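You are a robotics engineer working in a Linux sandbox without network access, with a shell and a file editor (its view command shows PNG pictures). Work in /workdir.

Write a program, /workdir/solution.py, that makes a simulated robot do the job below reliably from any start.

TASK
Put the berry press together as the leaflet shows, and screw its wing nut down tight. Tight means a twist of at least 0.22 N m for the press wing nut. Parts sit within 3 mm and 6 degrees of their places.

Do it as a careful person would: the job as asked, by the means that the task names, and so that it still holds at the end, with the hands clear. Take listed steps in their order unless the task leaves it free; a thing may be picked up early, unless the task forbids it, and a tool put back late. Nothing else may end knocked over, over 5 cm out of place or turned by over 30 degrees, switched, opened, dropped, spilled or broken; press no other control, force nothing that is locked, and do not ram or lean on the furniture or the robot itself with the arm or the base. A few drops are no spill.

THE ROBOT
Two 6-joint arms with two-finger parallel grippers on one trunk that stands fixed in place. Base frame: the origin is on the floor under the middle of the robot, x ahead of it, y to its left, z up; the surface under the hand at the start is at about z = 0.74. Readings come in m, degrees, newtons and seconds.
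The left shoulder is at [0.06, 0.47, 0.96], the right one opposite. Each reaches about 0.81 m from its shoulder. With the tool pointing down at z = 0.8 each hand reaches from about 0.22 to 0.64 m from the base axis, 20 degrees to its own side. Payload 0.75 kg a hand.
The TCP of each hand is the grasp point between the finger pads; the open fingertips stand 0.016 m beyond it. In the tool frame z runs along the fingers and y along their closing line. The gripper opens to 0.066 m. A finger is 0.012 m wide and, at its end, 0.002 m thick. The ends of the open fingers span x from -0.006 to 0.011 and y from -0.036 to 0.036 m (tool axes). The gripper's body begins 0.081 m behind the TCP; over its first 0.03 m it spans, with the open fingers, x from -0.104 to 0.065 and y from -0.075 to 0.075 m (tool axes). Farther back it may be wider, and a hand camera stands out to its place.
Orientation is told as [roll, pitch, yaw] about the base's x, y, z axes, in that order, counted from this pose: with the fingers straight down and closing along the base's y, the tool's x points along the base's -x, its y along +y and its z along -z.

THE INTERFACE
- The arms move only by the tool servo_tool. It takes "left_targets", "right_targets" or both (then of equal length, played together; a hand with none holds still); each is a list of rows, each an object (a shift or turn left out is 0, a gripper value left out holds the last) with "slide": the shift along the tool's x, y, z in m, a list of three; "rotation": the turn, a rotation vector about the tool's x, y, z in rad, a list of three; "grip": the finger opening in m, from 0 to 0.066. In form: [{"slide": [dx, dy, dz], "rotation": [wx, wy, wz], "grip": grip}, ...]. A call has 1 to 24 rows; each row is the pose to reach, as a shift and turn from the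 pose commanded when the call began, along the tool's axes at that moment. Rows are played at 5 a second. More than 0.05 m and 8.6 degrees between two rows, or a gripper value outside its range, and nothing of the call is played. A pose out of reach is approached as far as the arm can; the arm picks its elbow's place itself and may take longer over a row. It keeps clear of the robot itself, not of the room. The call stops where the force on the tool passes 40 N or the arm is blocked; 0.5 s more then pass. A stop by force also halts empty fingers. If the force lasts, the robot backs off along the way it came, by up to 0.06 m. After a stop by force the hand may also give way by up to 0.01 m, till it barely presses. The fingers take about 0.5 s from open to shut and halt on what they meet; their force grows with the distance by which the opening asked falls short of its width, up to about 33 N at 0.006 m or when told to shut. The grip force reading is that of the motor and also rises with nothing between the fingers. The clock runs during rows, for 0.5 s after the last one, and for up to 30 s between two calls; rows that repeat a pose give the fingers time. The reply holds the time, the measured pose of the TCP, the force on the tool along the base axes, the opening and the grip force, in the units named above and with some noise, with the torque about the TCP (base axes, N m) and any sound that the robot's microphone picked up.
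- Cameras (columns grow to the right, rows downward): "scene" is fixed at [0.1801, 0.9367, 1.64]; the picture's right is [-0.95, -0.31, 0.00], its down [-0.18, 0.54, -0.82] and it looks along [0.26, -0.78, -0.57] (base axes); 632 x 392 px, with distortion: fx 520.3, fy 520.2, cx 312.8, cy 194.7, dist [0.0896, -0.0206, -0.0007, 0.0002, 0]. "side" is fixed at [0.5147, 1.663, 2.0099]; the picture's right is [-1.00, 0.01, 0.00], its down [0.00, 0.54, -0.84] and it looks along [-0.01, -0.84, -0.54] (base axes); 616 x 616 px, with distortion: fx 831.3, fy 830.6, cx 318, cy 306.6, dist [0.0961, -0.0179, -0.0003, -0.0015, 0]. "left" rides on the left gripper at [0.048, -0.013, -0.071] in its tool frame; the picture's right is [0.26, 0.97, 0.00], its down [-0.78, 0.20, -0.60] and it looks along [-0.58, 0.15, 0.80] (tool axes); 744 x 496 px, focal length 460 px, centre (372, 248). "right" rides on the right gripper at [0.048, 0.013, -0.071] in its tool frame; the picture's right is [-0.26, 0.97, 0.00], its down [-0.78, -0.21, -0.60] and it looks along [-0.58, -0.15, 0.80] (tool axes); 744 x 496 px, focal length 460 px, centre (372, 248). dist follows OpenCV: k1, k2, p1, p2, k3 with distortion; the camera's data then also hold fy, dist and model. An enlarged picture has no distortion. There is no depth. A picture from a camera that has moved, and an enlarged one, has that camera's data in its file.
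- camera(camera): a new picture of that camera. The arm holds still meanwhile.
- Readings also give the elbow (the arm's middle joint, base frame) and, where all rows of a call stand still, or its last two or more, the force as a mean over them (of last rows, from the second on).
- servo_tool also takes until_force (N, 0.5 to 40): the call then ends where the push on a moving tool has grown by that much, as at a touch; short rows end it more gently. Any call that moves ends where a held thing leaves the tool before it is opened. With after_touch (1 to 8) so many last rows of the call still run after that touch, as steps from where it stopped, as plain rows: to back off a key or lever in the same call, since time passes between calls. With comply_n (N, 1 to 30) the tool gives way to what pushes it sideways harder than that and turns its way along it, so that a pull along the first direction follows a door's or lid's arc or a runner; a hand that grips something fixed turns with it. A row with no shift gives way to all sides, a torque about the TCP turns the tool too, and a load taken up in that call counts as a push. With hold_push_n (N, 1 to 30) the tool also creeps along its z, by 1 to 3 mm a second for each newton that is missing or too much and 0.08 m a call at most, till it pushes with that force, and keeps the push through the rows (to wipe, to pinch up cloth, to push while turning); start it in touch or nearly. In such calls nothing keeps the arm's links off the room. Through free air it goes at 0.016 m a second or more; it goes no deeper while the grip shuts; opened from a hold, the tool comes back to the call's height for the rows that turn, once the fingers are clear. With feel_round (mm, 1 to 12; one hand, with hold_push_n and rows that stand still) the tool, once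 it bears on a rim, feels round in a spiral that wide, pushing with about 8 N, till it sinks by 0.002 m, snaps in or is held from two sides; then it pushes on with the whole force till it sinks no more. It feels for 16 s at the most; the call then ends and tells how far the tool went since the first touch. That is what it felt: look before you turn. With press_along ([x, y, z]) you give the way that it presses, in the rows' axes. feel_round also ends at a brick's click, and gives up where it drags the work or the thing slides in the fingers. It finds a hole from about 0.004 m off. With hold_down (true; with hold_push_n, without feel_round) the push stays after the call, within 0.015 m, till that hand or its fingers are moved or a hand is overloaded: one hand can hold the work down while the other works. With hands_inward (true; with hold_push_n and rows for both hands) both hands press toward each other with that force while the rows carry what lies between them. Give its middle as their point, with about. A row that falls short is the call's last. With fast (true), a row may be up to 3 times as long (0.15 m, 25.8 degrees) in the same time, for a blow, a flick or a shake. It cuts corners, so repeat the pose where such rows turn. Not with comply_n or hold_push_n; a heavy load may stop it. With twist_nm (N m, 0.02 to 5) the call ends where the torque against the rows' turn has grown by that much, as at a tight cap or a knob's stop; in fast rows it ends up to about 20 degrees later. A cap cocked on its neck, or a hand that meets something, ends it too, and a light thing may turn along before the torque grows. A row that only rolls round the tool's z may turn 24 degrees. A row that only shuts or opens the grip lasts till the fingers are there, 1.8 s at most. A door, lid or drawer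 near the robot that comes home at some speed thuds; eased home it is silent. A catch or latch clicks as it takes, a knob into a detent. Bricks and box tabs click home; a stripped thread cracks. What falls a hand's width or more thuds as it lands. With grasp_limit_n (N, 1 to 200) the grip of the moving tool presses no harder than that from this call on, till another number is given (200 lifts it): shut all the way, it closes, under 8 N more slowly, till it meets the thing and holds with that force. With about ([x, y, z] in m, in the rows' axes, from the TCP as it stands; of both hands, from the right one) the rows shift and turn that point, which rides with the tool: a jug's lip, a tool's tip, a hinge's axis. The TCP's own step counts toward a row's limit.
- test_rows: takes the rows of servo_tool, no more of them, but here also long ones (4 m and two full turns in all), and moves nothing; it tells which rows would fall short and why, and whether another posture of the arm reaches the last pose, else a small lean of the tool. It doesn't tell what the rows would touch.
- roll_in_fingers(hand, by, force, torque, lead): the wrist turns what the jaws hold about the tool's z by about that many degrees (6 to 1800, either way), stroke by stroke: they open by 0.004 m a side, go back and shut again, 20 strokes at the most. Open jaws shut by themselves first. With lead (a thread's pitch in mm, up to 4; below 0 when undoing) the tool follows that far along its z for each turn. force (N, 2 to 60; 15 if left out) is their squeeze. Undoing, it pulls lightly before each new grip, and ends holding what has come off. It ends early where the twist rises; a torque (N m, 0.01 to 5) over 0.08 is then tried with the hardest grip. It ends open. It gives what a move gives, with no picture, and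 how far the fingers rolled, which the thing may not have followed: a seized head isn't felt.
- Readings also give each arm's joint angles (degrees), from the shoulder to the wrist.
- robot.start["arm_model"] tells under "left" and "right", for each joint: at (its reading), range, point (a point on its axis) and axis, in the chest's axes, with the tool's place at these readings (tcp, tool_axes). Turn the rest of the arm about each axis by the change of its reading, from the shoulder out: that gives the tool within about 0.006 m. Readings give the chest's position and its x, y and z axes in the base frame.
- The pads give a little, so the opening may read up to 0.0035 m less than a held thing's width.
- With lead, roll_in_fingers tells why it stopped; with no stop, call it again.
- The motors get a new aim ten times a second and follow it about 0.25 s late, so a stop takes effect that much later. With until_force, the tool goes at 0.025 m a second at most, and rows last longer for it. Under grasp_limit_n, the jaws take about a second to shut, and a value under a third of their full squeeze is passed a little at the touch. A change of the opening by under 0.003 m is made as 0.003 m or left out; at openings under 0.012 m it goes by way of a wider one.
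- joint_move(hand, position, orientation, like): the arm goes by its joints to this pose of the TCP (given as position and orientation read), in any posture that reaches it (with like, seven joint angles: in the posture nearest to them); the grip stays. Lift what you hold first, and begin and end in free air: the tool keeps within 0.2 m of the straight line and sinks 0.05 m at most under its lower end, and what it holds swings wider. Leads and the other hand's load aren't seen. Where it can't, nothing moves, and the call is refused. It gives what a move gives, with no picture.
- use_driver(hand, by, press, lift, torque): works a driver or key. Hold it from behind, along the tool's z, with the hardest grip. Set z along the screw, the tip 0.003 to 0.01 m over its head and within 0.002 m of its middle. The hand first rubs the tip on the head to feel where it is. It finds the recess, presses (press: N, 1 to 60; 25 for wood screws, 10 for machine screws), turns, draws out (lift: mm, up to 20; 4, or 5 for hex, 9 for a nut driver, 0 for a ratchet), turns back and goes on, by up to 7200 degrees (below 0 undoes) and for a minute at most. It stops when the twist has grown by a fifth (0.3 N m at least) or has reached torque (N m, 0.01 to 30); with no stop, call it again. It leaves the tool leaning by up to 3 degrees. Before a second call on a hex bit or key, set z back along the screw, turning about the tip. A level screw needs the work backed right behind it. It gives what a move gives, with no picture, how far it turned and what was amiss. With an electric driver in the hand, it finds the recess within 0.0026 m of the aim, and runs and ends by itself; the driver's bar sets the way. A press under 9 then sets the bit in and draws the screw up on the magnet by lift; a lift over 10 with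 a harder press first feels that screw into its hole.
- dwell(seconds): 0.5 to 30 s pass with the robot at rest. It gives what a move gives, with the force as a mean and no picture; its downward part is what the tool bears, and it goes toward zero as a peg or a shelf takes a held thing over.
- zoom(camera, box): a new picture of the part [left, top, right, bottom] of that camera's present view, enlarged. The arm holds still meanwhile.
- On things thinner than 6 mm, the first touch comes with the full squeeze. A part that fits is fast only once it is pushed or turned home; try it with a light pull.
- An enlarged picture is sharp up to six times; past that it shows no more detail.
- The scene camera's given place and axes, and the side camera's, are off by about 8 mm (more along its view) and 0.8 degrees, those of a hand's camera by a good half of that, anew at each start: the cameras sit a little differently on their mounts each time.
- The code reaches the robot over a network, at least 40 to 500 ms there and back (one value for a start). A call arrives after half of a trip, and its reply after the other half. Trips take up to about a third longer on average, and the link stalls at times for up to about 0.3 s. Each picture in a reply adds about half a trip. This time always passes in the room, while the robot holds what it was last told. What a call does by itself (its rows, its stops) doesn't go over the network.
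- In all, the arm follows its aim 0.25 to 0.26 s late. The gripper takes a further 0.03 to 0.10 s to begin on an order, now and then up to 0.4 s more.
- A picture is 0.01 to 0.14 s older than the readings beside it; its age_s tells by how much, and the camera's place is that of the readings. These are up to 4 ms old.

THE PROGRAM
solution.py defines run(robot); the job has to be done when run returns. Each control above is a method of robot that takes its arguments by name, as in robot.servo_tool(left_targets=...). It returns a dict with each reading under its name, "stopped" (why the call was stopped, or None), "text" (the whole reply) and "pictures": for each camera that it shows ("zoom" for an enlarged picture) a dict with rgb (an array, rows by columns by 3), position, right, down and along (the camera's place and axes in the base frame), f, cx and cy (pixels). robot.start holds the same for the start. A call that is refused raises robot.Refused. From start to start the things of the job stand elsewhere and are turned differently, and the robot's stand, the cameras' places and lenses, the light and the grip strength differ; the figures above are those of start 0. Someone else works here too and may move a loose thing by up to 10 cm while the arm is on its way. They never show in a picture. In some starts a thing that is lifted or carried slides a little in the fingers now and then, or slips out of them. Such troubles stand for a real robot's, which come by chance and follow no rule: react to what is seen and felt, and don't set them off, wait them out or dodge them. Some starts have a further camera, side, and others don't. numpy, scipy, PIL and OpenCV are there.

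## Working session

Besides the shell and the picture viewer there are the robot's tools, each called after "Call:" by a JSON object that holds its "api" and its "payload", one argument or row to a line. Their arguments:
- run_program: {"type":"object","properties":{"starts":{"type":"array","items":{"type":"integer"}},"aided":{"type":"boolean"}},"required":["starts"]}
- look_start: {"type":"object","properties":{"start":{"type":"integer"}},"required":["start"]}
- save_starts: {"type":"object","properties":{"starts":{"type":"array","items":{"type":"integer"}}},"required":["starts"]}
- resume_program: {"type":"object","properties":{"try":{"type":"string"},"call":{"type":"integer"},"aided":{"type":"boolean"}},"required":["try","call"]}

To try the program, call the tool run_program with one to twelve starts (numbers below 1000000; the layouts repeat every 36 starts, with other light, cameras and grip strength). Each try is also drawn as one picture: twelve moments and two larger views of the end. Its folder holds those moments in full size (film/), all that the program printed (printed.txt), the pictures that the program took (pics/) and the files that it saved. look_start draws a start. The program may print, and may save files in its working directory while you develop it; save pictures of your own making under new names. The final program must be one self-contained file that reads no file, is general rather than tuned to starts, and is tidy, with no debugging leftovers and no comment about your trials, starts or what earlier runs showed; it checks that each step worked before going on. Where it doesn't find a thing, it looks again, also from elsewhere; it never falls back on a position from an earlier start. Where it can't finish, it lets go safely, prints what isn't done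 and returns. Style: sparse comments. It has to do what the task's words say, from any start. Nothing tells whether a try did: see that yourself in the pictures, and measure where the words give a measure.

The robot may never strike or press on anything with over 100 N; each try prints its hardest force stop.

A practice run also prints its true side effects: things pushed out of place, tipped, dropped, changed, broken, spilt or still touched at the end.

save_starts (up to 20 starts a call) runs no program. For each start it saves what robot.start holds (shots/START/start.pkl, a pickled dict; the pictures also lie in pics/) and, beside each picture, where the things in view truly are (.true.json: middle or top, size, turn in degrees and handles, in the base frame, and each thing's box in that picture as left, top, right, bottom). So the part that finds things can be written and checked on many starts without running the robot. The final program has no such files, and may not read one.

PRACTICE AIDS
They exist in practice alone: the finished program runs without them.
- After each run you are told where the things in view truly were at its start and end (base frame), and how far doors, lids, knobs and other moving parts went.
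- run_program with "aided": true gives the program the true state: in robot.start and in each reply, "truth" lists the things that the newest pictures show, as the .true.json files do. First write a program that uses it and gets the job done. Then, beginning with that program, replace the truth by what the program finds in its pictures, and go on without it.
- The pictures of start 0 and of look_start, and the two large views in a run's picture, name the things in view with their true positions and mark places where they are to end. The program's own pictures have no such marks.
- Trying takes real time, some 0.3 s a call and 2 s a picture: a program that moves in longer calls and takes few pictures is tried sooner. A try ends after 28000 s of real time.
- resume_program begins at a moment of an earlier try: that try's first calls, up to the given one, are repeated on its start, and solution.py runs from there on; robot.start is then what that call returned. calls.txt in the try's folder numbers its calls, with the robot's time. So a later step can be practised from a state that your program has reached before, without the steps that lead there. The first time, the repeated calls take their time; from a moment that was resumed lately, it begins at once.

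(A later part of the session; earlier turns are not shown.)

View /workdir/runs/042_start266/film.png

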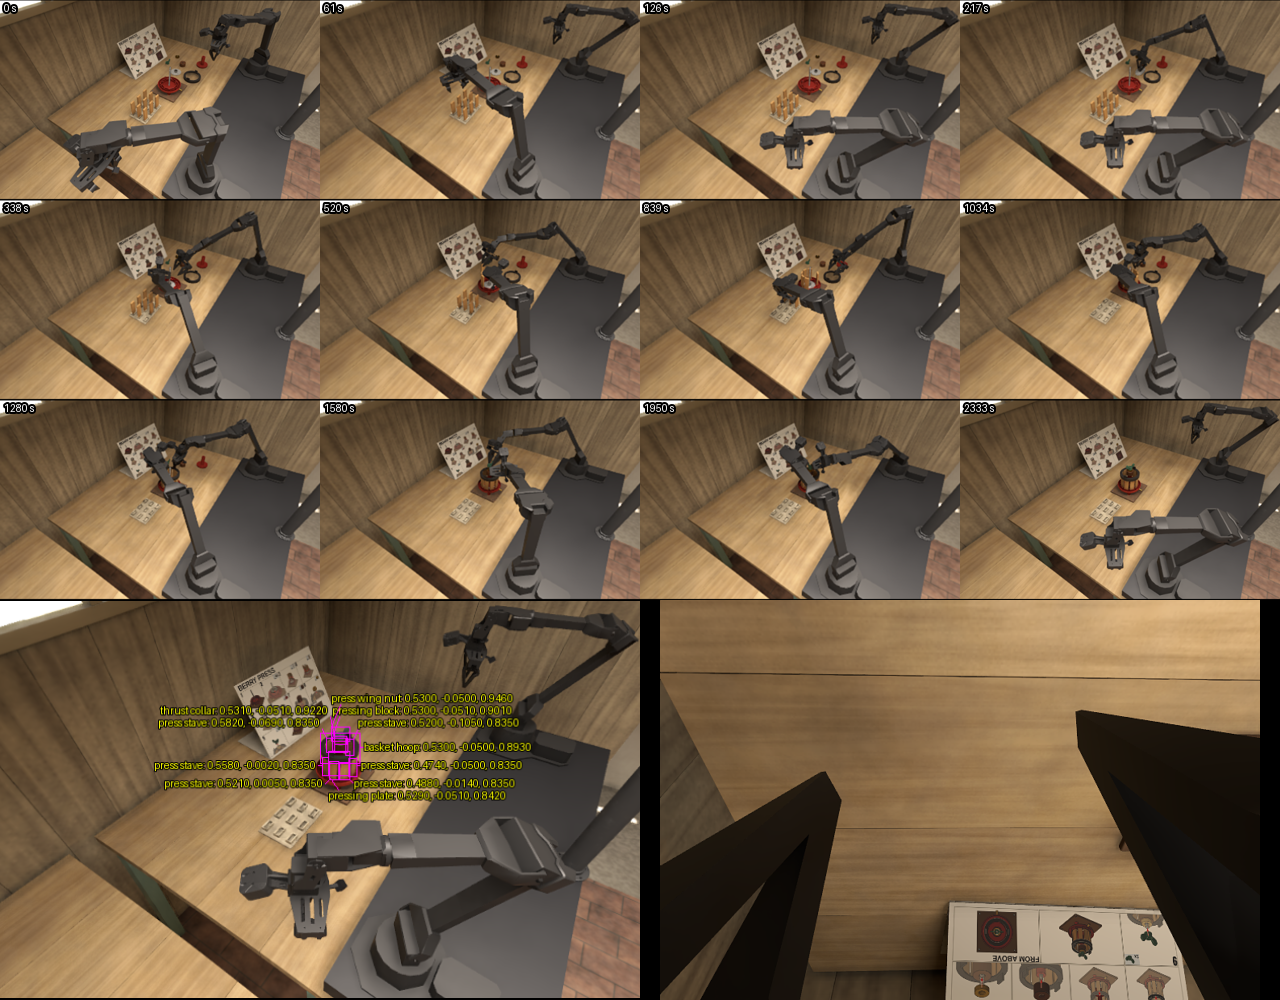

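Call:
{"api": "run_program", "payload": {
  "starts": [274,275,276,277,278,279,280,281,282,283,284,285]
}}

```text
start 274: the program ran to its end; ended at 2448 s after 1226 calls; force stops 0; side effects: none; picture: runs/043_start274/film.png
truly, at the start (base frame, m): press stave middle [0.502, 0.284, 0.803], turned -90.0 degrees; press stave middle [0.502, 0.22, 0.803], turned -90.0 degrees; press stave middle [0.502, 0.156, 0.803], turned -90.0 degrees; press stave middle [0.55, 0.284, 0.803], turned -90.0 degrees; press stave middle [0.55, 0.22, 0.803], turned -90.0 degrees; press stave middle [0.55, 0.156, 0.803], turned -90.0 degrees; press stave middle [0.598, 0.284, 0.803], turned -90.0 degrees; press stave middle [0.598, 0.22, 0.803], turned -90.0 degrees; press stave middle [0.598, 0.156, 0.803], turned -90.0 degrees; drain grid middle [0.548, -0.261, 0.75], turned -98.0 degrees; basket hoop middle [0.409, -0.248, 0.758], turned -94.0 degrees; pressing plate middle [0.42, -0.44, 0.783], turned -62.0 degrees; pressing block middle [0.682, -0.269, 0.756], turned -110.0 degrees; thrust collar middle [0.614, -0.458, 0.745], turned -72.0 degrees; press wing nut middle [0.716, -0.369, 0.758], turned -81.0 degrees
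truly, at the end (base frame, m): press stave middle [0.582, -0.031, 0.835], turned -70.0 degrees; press stave middle [0.558, -0.099, 0.835], turned -150.0 degrees; press stave middle [0.474, -0.05, 0.835], turned -90.0 degrees; press stave middle [0.557, -0.002, 0.835], turned -30.0 degrees; press stave middle [0.52, 0.004, 0.835], turned 10.0 degrees; press stave middle [0.521, -0.105, 0.835], turned 171.0 degrees; press stave middle [0.583, -0.069, 0.835], turned -110.0 degrees; press stave middle [0.487, -0.086, 0.835], turned -50.0 degrees; press stave middle [0.487, -0.014, 0.835], turned -130.0 degrees; drain grid middle [0.53, -0.051, 0.79], turned -110.0 degrees; basket hoop middle [0.529, -0.052, 0.893], turned 90.0 degrees; pressing plate middle [0.529, -0.049, 0.842], turned -134.0 degrees; pressing block middle [0.53, -0.05, 0.901], turned -71.0 degrees; thrust collar middle [0.53, -0.051, 0.922], turned -93.0 degrees; press wing nut middle [0.53, -0.05, 0.946], turned 72.0 degrees
The press is put together and its wing nut is tight.

start 275: the program ran to its end; ended at 2352 s after 1242 calls; force stops 0; side effects: none; picture: runs/043_start275/film.png
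truly, at the start (base frame, m): press stave middle [0.502, 0.284, 0.803], turned -90.0 degrees; press stave middle [0.502, 0.22, 0.803], turned -90.0 degrees; press stave middle [0.502, 0.156, 0.803], turned -90.0 degrees; press stave middle [0.55, 0.284, 0.803], turned -90.0 degrees; press stave middle [0.55, 0.22, 0.803], turned -90.0 degrees; press stave middle [0.55, 0.156, 0.803], turned -90.0 degrees; press stave middle [0.598, 0.284, 0.803], turned -90.0 degrees; press stave middle [0.598, 0.22, 0.803], turned -90.0 degrees; press stave middle [0.598, 0.156, 0.803], turned -90.0 degrees; drain grid middle [0.678, -0.266, 0.75], turned -89.0 degrees; basket hoop middle [0.413, -0.288, 0.758], turned -97.0 degrees; pressing plate middle [0.403, -0.446, 0.783], turned -116.0 degrees; pressing block middle [0.565, -0.389, 0.756], turned -53.0 degrees; thrust collar middle [0.576, -0.48, 0.745], turned -71.0 degrees; press wing nut middle [0.652, -0.441, 0.758], turned -59.0 degrees
truly, at the end (base frame, m): press stave middle [0.583, -0.031, 0.835], turned -70.0 degrees; press stave middle [0.558, -0.099, 0.835], turned -150.0 degrees; press stave middle [0.474, -0.05, 0.835], turned -90.0 degrees; press stave middle [0.557, -0.002, 0.835], turned -30.0 degrees; press stave middle [0.52, 0.005, 0.835], turned 10.0 degrees; press stave middle [0.52, -0.105, 0.835], turned 170.0 degrees; press stave middle [0.582, -0.069, 0.835], turned -110.0 degrees; press stave middle [0.487, -0.086, 0.835], turned -50.0 degrees; press stave middle [0.488, -0.014, 0.835], turned -130.0 degrees; drain grid middle [0.53, -0.049, 0.79], turned -64.0 degrees; basket hoop middle [0.53, -0.049, 0.893], turned 90.0 degrees; pressing plate middle [0.529, -0.05, 0.842], turned -26.0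 degrees; pressing block middle [0.531, -0.05, 0.901], turned -42.0 degrees; thrust collar middle [0.531, -0.049, 0.922], turned -32.0 degrees; press wing nut middle [0.53, -0.05, 0.946], turned 60.0 degrees
The press is put together and its wing nut is tight.

start 276: the program ran to its end; ended at 2306 s after 1207 calls; force stops 0; side effects: none; picture: runs/043_start276/film.png
truly, at the start (base frame, m): press stave middle [0.502, 0.284, 0.803], turned -90.0 degrees; press stave middle [0.502, 0.22, 0.803], turned -90.0 degrees; press stave middle [0.502, 0.156, 0.803], turned -90.0 degrees; press stave middle [0.55, 0.284, 0.803], turned -90.0 degrees; press stave middle [0.55, 0.22, 0.803], turned -90.0 degrees; press stave middle [0.55, 0.156, 0.803], turned -90.0 degrees; press stave middle [0.598, 0.284, 0.803], turned -90.0 degrees; press stave middle [0.598, 0.22, 0.803], turned -90.0 degrees; press stave middle [0.598, 0.156, 0.803], turned -90.0 degrees; drain grid middle [0.63, -0.256, 0.75], turned -89.0 degrees; basket hoop middle [0.477, -0.259, 0.758], turned -86.0 degrees; pressing plate middle [0.501, -0.421, 0.783], turned -116.0 degrees; pressing block middle [0.629, -0.389, 0.756], turned -81.0 degrees; thrust collar middle [0.674, -0.459, 0.745], turned -107.0 degrees; press wing nut middle [0.705, -0.353, 0.758], turned -101.0 degrees
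truly, at the end (base frame, m): press stave middle [0.583, -0.031, 0.835], turned -70.0 degrees; press stave middle [0.558, -0.098, 0.835], turned -150.0 degrees; press stave middle [0.474, -0.05, 0.835], turned -90.0 degrees; press stave middle [0.558, -0.001, 0.835], turned -30.0 degrees; press stave middle [0.521, 0.005, 0.835], turned 10.0 degrees; press stave middle [0.52, -0.105, 0.835], turned 171.0 degrees; press stave middle [0.582, -0.069, 0.835], turned -110.0 degrees; press stave middle [0.487, -0.086, 0.835], turned -50.0 degrees; press stave middle [0.487, -0.014, 0.835], turned -130.0 degrees; drain grid middle [0.531, -0.05, 0.79], turned -136.0 degrees; basket hoop middle [0.53, -0.05, 0.892], turned -90.0 degrees; pressing plate middle [0.529, -0.05, 0.842], turned -47.0 degrees; pressing block middle [0.53, -0.049, 0.901], turned 10.0 degrees; thrust collar middle [0.531, -0.05, 0.922], turned -46.0 degrees; press wing nut middle [0.53, -0.05, 0.946], turned -107.0 degrees
The press is put together and its wing nut is tight.

start 277: the program ran to its end; ended at 2351 s after 1187 calls; force stops 0; side effects: none; picture: runs/043_start277/film.png
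truly, at the start (base frame, m): press stave middle [0.502, 0.284, 0.803], turned -90.0 degrees; press stave middle [0.502, 0.22, 0.803], turned -90.0 degrees; press stave middle [0.502, 0.156, 0.803], turned -90.0 degrees; press stave middle [0.55, 0.284, 0.803], turned -90.0 degrees; press stave middle [0.55, 0.22, 0.803], turned -90.0 degrees; press stave middle [0.55, 0.156, 0.803], turned -90.0 degrees; press stave middle [0.598, 0.284, 0.803], turned -90.0 degrees; press stave middle [0.598, 0.22, 0.803], turned -90.0 degrees; press stave middle [0.598, 0.156, 0.803], turned -90.0 degrees; drain grid middle [0.65, -0.251, 0.75], turned -86.0 degrees; basket hoop middle [0.481, -0.255, 0.758], turned -106.0 degrees; pressing plate middle [0.43, -0.438, 0.783], turned -103.0 degrees; pressing block middle [0.685, -0.348, 0.756], turned -86.0 degrees; thrust collar middle [0.53, -0.447, 0.745], turned -52.0 degrees; press wing nut middle [0.601, -0.442, 0.758], turned -118.0 degrees
truly, at the end (base frame, m): press stave middle [0.582, -0.031, 0.835], turned -70.0 degrees; press stave middle [0.558, -0.098, 0.835], turned -150.0 degrees; press stave middle [0.474, -0.05, 0.835], turned -91.0 degrees; press stave middle [0.558, -0.002, 0.835], turned -30.0 degrees; press stave middle [0.52, 0.004, 0.835], turned 10.0 degrees; press stave middle [0.521, -0.105, 0.835], turned 170.0 degrees; press stave middle [0.583, -0.069, 0.835], turned -110.0 degrees; press stave middle [0.487, -0.086, 0.835], turned -50.0 degrees; press stave middle [0.487, -0.014, 0.835], turned -130.0 degrees; drain grid middle [0.53, -0.051, 0.79], turned -131.0 degrees; basket hoop middle [0.53, -0.051, 0.893], turned -90.0 degrees; pressing plate middle [0.529, -0.05, 0.842], turned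 179.0 degrees; pressing block middle [0.531, -0.05, 0.901], turned -39.0 degrees; thrust collar middle [0.531, -0.049, 0.922], turned -95.0 degrees; press wing nut middle [0.53, -0.05, 0.946], turned -110.0 degrees
The press is put together and its wing nut is tight.

start 278: the program ran to its end; ended at 2267 s after 1175 calls; force stops 0; side effects: none; picture: runs/043_start278/film.png
truly, at the start (base frame, m): press stave middle [0.502, 0.284, 0.803], turned -90.0 degrees; press stave middle [0.502, 0.22, 0.803], turned -90.0 degrees; press stave middle [0.502, 0.156, 0.803], turned -90.0 degrees; press stave middle [0.55, 0.284, 0.803], turned -90.0 degrees; press stave middle [0.55, 0.22, 0.803], turned -90.0 degrees; press stave middle [0.55, 0.156, 0.803], turned -90.0 degrees; press stave middle [0.598, 0.284, 0.803], turned -90.0 degrees; press stave middle [0.598, 0.22, 0.803], turned -90.0 degrees; press stave middle [0.598, 0.156, 0.803], turned -90.0 degrees; drain grid middle [0.618, -0.26, 0.75], turned -93.0 degrees; basket hoop middle [0.466, -0.286, 0.758], turned -92.0 degrees; pressing plate middle [0.378, -0.443, 0.783], turned -94.0 degrees; pressing block middle [0.621, -0.347, 0.756], turned -92.0 degrees; thrust collar middle [0.532, -0.402, 0.745], turned -73.0 degrees; press wing nut middle [0.671, -0.43, 0.758], turned -99.0 degrees
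truly, at the end (base frame, m): press stave middle [0.583, -0.031, 0.835], turned -70.0 degrees; press stave middle [0.558, -0.099, 0.835], turned -150.0 degrees; press stave middle [0.474, -0.05, 0.835], turned -91.0 degrees; press stave middle [0.558, -0.001, 0.835], turned -31.0 degrees; press stave middle [0.52, 0.006, 0.835], turned 10.0 degrees; press stave middle [0.521, -0.105, 0.835], turned 171.0 degrees; press stave middle [0.582, -0.069, 0.835], turned -110.0 degrees; press stave middle [0.487, -0.086, 0.835], turned -50.0 degrees; press stave middle [0.488, -0.014, 0.835], turned -130.0 degrees; drain grid middle [0.53, -0.05, 0.79], turned 9.0 degrees; basket hoop middle [0.53, -0.05, 0.893], turned 91.0 degrees; pressing plate middle [0.53, -0.049, 0.842], turned -166.0 degrees; pressing block middle [0.531, -0.05, 0.901], turned -81.0 degrees; thrust collar middle [0.53, -0.05, 0.922], turned -53.0 degrees; press wing nut middle [0.53, -0.05, 0.946], turned -122.0 degrees
The press is put together and its wing nut is tight.

start 279: the program ran to its end; ended at 2114 s after 1213 calls; force stops 0; side effects: none; picture: runs/043_start279/film.png
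truly, at the start (base frame, m): press stave middle [0.502, 0.284, 0.803], turned -90.0 degrees; press stave middle [0.502, 0.22, 0.803], turned -90.0 degrees; press stave middle [0.502, 0.156, 0.803], turned -90.0 degrees; press stave middle [0.55, 0.284, 0.803], turned -90.0 degrees; press stave middle [0.55, 0.22, 0.803], turned -90.0 degrees; press stave middle [0.55, 0.156, 0.803], turned -90.0 degrees; press stave middle [0.598, 0.284, 0.803], turned -90.0 degrees; press stave middle [0.598, 0.22, 0.803], turned -90.0 degrees; press stave middle [0.598, 0.156, 0.803], turned -90.0 degrees; drain grid middle [0.683, -0.226, 0.75], turned -124.0 degrees; basket hoop middle [0.437, -0.27, 0.758], turned -82.0 degrees; pressing plate middle [0.469, -0.443, 0.783], turned -56.0 degrees; pressing block middle [0.633, -0.367, 0.756], turned -64.0 degrees; thrust collar middle [0.691, -0.449, 0.745], turned -105.0 degrees; press wing nut middle [0.701, -0.358, 0.758], turned -86.0 degrees
truly, at the end (base frame, m): press stave middle [0.582, -0.031, 0.835], turned -70.0 degrees; press stave middle [0.558, -0.099, 0.835], turned -150.0 degrees; press stave middle [0.474, -0.05, 0.835], turned -90.0 degrees; press stave middle [0.558, -0.002, 0.835], turned -30.0 degrees; press stave middle [0.52, 0.005, 0.835], turned 10.0 degrees; press stave middle [0.52, -0.105, 0.835], turned 170.0 degrees; press stave middle [0.582, -0.069, 0.835], turned -110.0 degrees; press stave middle [0.487, -0.086, 0.835], turned -49.0 degrees; press stave middle [0.487, -0.014, 0.835], turned -130.0 degrees; drain grid middle [0.53, -0.049, 0.79], turned -113.0 degrees; basket hoop middle [0.529, -0.05, 0.893], turned 90.0 degrees; pressing plate middle [0.53, -0.049, 0.842], turned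 24.0 degrees; pressing block middle [0.531, -0.05, 0.901], turned -54.0 degrees; thrust collar middle [0.53, -0.05, 0.922], turned -55.0 degrees; press wing nut middle [0.53, -0.05, 0.946], turned -118.0 degrees
The press is put together and its wing nut is tight.

start 280: the program ran to its end; ended at 2237 s after 1229 calls; force stops 0; side effects: none; picture: runs/043_start280/film.png
truly, at the start (base frame, m): press stave middle [0.502, 0.284, 0.803], turned -90.0 degrees; press stave middle [0.502, 0.22, 0.803], turned -90.0 degrees; press stave middle [0.502, 0.156, 0.803], turned -90.0 degrees; press stave middle [0.55, 0.284, 0.803], turned -90.0 degrees; press stave middle [0.55, 0.22, 0.803], turned -90.0 degrees; press stave middle [0.55, 0.156, 0.803], turned -90.0 degrees; press stave middle [0.598, 0.284, 0.803], turned -90.0 degrees; press stave middle [0.598, 0.22, 0.803], turned -90.0 degrees; press stave middle [0.598, 0.156, 0.803], turned -90.0 degrees; drain grid middle [0.698, -0.244, 0.75], turned -89.0 degrees; basket hoop middle [0.437, -0.281, 0.758], turned -101.0 degrees; pressing plate middle [0.514, -0.428, 0.783], turned -92.0 degrees; pressing block middle [0.591, -0.305, 0.756], turned -85.0 degrees; thrust collar middle [0.66, -0.429, 0.745], turned -85.0 degrees; press wing nut middle [0.72, -0.392, 0.758], turned -85.0 degrees
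truly, at the end (base frame, m): press stave middle [0.583, -0.031, 0.835], turned -70.0 degrees; press stave middle [0.558, -0.098, 0.835], turned -150.0 degrees; press stave middle [0.474, -0.05, 0.835], turned -89.0 degrees; press stave middle [0.558, -0.002, 0.835], turned -30.0 degrees; press stave middle [0.52, 0.005, 0.835], turned 10.0 degrees; press stave middle [0.52, -0.105, 0.835], turned 171.0 degrees; press stave middle [0.582, -0.07, 0.835], turned -110.0 degrees; press stave middle [0.488, -0.086, 0.835], turned -50.0 degrees; press stave middle [0.487, -0.014, 0.835], turned -130.0 degrees; drain grid middle [0.529, -0.051, 0.79], turned -79.0 degrees; basket hoop middle [0.53, -0.05, 0.893], turned 91.0 degrees; pressing plate middle [0.53, -0.051, 0.842], turned -25.0 degrees; pressing block middle [0.53, -0.049, 0.901], turned -84.0 degrees; thrust collar middle [0.531, -0.05, 0.922], turned -35.0 degrees; press wing nut middle [0.53, -0.05, 0.946], turned -110.0 degrees
The press is put together and its wing nut is tight.

start 281: the program ran to its end; ended at 2198 s after 1222 calls; force stops 0; side effects: none; picture: runs/043_start281/film.png
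truly, at the start (base frame, m): press stave middle [0.502, 0.284, 0.803], turned -90.0 degrees; press stave middle [0.502, 0.22, 0.803], turned -90.0 degrees; press stave middle [0.502, 0.156, 0.803], turned -90.0 degrees; press stave middle [0.55, 0.284, 0.803], turned -90.0 degrees; press stave middle [0.55, 0.22, 0.803], turned -90.0 degrees; press stave middle [0.55, 0.156, 0.803], turned -90.0 degrees; press stave middle [0.598, 0.284, 0.803], turned -90.0 degrees; press stave middle [0.598, 0.22, 0.803], turned -90.0 degrees; press stave middle [0.598, 0.156, 0.803], turned -90.0 degrees; drain grid middle [0.643, -0.257, 0.75], turned -76.0 degrees; basket hoop middle [0.432, -0.245, 0.758], turned -109.0 degrees; pressing plate middle [0.452, -0.463, 0.783], turned -121.0 degrees; pressing block middle [0.58, -0.397, 0.756], turned -97.0 degrees; thrust collar middle [0.639, -0.468, 0.745], turned -58.0 degrees; press wing nut middle [0.692, -0.391, 0.758], turned -98.0 degrees
truly, at the end (base frame, m): press stave middle [0.582, -0.031, 0.835], turned -70.0 degrees; press stave middle [0.558, -0.098, 0.835], turned -150.0 degrees; press stave middle [0.474, -0.05, 0.835], turned -90.0 degrees; press stave middle [0.558, -0.002, 0.835], turned -30.0 degrees; press stave middle [0.52, 0.005, 0.835], turned 9.0 degrees; press stave middle [0.521, -0.105, 0.835], turned 170.0 degrees; press stave middle [0.582, -0.069, 0.835], turned -110.0 degrees; press stave middle [0.487, -0.086, 0.835], turned -50.0 degrees; press stave middle [0.487, -0.014, 0.835], turned -130.0 degrees; drain grid middle [0.53, -0.05, 0.79], turned -66.0 degrees; basket hoop middle [0.531, -0.049, 0.893], turned -90.0 degrees; pressing plate middle [0.529, -0.05, 0.842], turned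 166.0 degrees; pressing block middle [0.531, -0.049, 0.901], turned -101.0 degrees; thrust collar middle [0.529, -0.049, 0.922], turned 51.0 degrees; press wing nut middle [0.53, -0.05, 0.946], turned -111.0 degrees
The press is put together and its wing nut is tight.

start 282: the program ran to its end; ended at 2404 s after 1227 calls; force stops 0; side effects: none; picture: runs/043_start282/film.png
truly, at the start (base frame, m): press stave middle [0.502, 0.284, 0.803], turned -90.0 degrees; press stave middle [0.502, 0.22, 0.803], turned -90.0 degrees; press stave middle [0.502, 0.156, 0.803], turned -90.0 degrees; press stave middle [0.55, 0.284, 0.803], turned -90.0 degrees; press stave middle [0.55, 0.22, 0.803], turned -90.0 degrees; press stave middle [0.55, 0.156, 0.803], turned -90.0 degrees; press stave middle [0.598, 0.284, 0.803], turned -90.0 degrees; press stave middle [0.598, 0.22, 0.803], turned -90.0 degrees; press stave middle [0.598, 0.156, 0.803], turned -90.0 degrees; drain grid middle [0.586, -0.246, 0.75], turned -64.0 degrees; basket hoop middle [0.409, -0.234, 0.758], turned -111.0 degrees; pressing plate middle [0.408, -0.442, 0.783], turned -123.0 degrees; pressing block middle [0.71, -0.312, 0.756], turned -105.0 degrees; thrust collar middle [0.578, -0.462, 0.745], turned -102.0 degrees; press wing nut middle [0.719, -0.411, 0.758], turned -111.0 degrees
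truly, at the end (base frame, m): press stave middle [0.583, -0.031, 0.835], turned -70.0 degrees; press stave middle [0.558, -0.099, 0.835], turned -150.0 degrees; press stave middle [0.474, -0.05, 0.835], turned -90.0 degrees; press stave middle [0.558, -0.002, 0.835], turned -30.0 degrees; press stave middle [0.52, 0.005, 0.835], turned 10.0 degrees; press stave middle [0.52, -0.105, 0.835], turned 171.0 degrees; press stave middle [0.583, -0.069, 0.835], turned -110.0 degrees; press stave middle [0.487, -0.086, 0.835], turned -50.0 degrees; press stave middle [0.487, -0.015, 0.835], turned -130.0 degrees; drain grid middle [0.53, -0.049, 0.79], turned -95.0 degrees; basket hoop middle [0.531, -0.05, 0.893], turned -90.0 degrees; pressing plate middle [0.529, -0.049, 0.842], turned -41.0 degrees; pressing block middle [0.53, -0.05, 0.901], turned -54.0 degrees; thrust collar middle [0.531, -0.05, 0.922], turned -61.0 degrees; press wing nut middle [0.53, -0.05, 0.946], turned -115.0 degrees
The press is put together and its wing nut is tight.

start 283: the program ran to its end; ended at 2724 s after 1282 calls; force stops 0; side effects: none; picture: runs/043_start283/film.png
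truly, at the start (base frame, m): press stave middle [0.502, 0.284, 0.803], turned -90.0 degrees; press stave middle [0.502, 0.22, 0.803], turned -90.0 degrees; press stave middle [0.502, 0.156, 0.803], turned -90.0 degrees; press stave middle [0.55, 0.284, 0.803], turned -90.0 degrees; press stave middle [0.55, 0.22, 0.803], turned -90.0 degrees; press stave middle [0.55, 0.156, 0.803], turned -90.0 degrees; press stave middle [0.598, 0.284, 0.803], turned -90.0 degrees; press stave middle [0.598, 0.22, 0.803], turned -90.0 degrees; press stave middle [0.598, 0.156, 0.803], turned -90.0 degrees; drain grid middle [0.682, -0.25, 0.75], turned -66.0 degrees; basket hoop middle [0.419, -0.259, 0.758], turned -77.0 degrees; pressing plate middle [0.46, -0.421, 0.783], turned -74.0 degrees; pressing block middle [0.637, -0.364, 0.756], turned -110.0 degrees; thrust collar middle [0.723, -0.445, 0.745], turned -93.0 degrees; press wing nut middle [0.761, -0.361, 0.758], turned -109.0 degrees
truly, at the end (base frame, m): press stave middle [0.582, -0.031, 0.835], turned -70.0 degrees; press stave middle [0.557, -0.098, 0.835], turned -150.0 degrees; press stave middle [0.474, -0.05, 0.835], turned -90.0 degrees; press stave middle [0.558, -0.002, 0.835], turned -30.0 degrees; press stave middle [0.52, 0.005, 0.835], turned 10.0 degrees; press stave middle [0.52, -0.105, 0.835], turned 170.0 degrees; press stave middle [0.582, -0.069, 0.835], turned -110.0 degrees; press stave middle [0.487, -0.086, 0.835], turned -50.0 degrees; press stave middle [0.487, -0.014, 0.835], turned -130.0 degrees; drain grid middle [0.53, -0.05, 0.79], turned 0.0 degrees; basket hoop middle [0.531, -0.05, 0.893], turned -90.0 degrees; pressing plate middle [0.529, -0.049, 0.842], turned -133.0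 degrees; pressing block middle [0.53, -0.049, 0.901], turned -87.0 degrees; thrust collar middle [0.53, -0.049, 0.922], turned -74.0 degrees; press wing nut middle [0.53, -0.05, 0.946], turned -128.0 degrees
the right arm was stopped: stopped in row 15 (right hand): the held thing left the tool; the commanded pose is now the measured one
the right arm was stopped: stopped in row 8 (right hand): the held thing left the tool; the commanded pose is now the measured one
The press is put together and its wing nut is tight.

start 284: the program ran to its end; ended at 2453 s after 1215 calls; force stops 0; side effects: none; picture: runs/043_start284/film.png
truly, at the start (base frame, m): press stave middle [0.502, 0.284, 0.803], turned -90.0 degrees; press stave middle [0.502, 0.22, 0.803], turned -90.0 degrees; press stave middle [0.502, 0.156, 0.803], turned -90.0 degrees; press stave middle [0.55, 0.284, 0.803], turned -90.0 degrees; press stave middle [0.55, 0.22, 0.803], turned -90.0 degrees; press stave middle [0.55, 0.156, 0.803], turned -90.0 degrees; press stave middle [0.598, 0.284, 0.803], turned -90.0 degrees; press stave middle [0.598, 0.22, 0.803], turned -90.0 degrees; press stave middle [0.598, 0.156, 0.803], turned -90.0 degrees; drain grid middle [0.626, -0.26, 0.75], turned -85.0 degrees; basket hoop middle [0.439, -0.246, 0.758], turned -109.0 degrees; pressing plate middle [0.465, -0.434, 0.783], turned -74.0 degrees; pressing block middle [0.68, -0.381, 0.756], turned -81.0 degrees; thrust collar middle [0.577, -0.427, 0.745], turned -90.0 degrees; press wing nut middle [0.72, -0.268, 0.758], turned -90.0 degrees
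truly, at the end (base frame, m): press stave middle [0.582, -0.031, 0.835], turned -70.0 degrees; press stave middle [0.558, -0.098, 0.835], turned -150.0 degrees; press stave middle [0.474, -0.05, 0.835], turned -90.0 degrees; press stave middle [0.558, -0.001, 0.835], turned -30.0 degrees; press stave middle [0.521, 0.005, 0.835], turned 10.0 degrees; press stave middle [0.52, -0.105, 0.835], turned 170.0 degrees; press stave middle [0.582, -0.069, 0.835], turned -110.0 degrees; press stave middle [0.487, -0.086, 0.835], turned -49.0 degrees; press stave middle [0.487, -0.014, 0.835], turned -130.0 degrees; drain grid middle [0.53, -0.05, 0.79], turned -134.0 degrees; basket hoop middle [0.53, -0.051, 0.893], turned -90.0 degrees; pressing plate middle [0.529, -0.05, 0.842], turned -134.0 degrees; pressing block middle [0.53, -0.049, 0.901], turned -50.0 degrees; thrust collar middle [0.531, -0.05, 0.922], turned 40.0 degrees; press wing nut middle [0.53, -0.05, 0.946], turned -103.0 degrees
The press is put together and its wing nut is tight.

start 285: the program ran to its end; ended at 2285 s after 1238 calls; force stops 0; side effects: none; picture: runs/043_start285/film.png
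truly, at the start (base frame, m): press stave middle [0.502, 0.284, 0.803], turned -90.0 degrees; press stave middle [0.502, 0.22, 0.803], turned -90.0 degrees; press stave middle [0.502, 0.156, 0.803], turned -90.0 degrees; press stave middle [0.55, 0.284, 0.803], turned -90.0 degrees; press stave middle [0.55, 0.22, 0.803], turned -90.0 degrees; press stave middle [0.55, 0.156, 0.803], turned -90.0 degrees; press stave middle [0.598, 0.284, 0.803], turned -90.0 degrees; press stave middle [0.598, 0.22, 0.803], turned -90.0 degrees; press stave middle [0.598, 0.156, 0.803], turned -90.0 degrees; drain grid middle [0.605, -0.248, 0.75], turned -111.0 degrees; basket hoop middle [0.413, -0.253, 0.758], turned -108.0 degrees; pressing plate middle [0.437, -0.434, 0.783], turned -83.0 degrees; pressing block middle [0.639, -0.394, 0.756], turned -76.0 degrees; thrust collar middle [0.566, -0.418, 0.745], turned -84.0 degrees; press wing nut middle [0.754, -0.313, 0.758], turned -69.0 degrees
truly, at the end (base frame, m): press stave middle [0.582, -0.031, 0.835], turned -70.0 degrees; press stave middle [0.558, -0.099, 0.835], turned -150.0 degrees; press stave middle [0.474, -0.05, 0.835], turned -91.0 degrees; press stave middle [0.558, -0.001, 0.835], turned -30.0 degrees; press stave middle [0.52, 0.005, 0.835], turned 10.0 degrees; press stave middle [0.52, -0.105, 0.835], turned 171.0 degrees; press stave middle [0.582, -0.07, 0.835], turned -109.0 degrees; press stave middle [0.487, -0.085, 0.835], turned -50.0 degrees; press stave middle [0.487, -0.015, 0.835], turned -130.0 degrees; drain grid middle [0.529, -0.05, 0.79], turned -152.0 degrees; basket hoop middle [0.53, -0.051, 0.892], turned 90.0 degrees; pressing plate middle [0.53, -0.049, 0.842], turned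 -154.0 degrees; pressing block middle [0.53, -0.051, 0.901], turned -57.0 degrees; thrust collar middle [0.53, -0.051, 0.922], turned -45.0 degrees; press wing nut middle [0.53, -0.05, 0.946], turned 79.0 degrees
The press is put together and its wing nut is tight.
```

```bash
cd /workdir; cmp solution.py tmp/final_042.py && echo same; ls runs | tail -3
```

```text
same
043_start283
043_start284
043_start285
```

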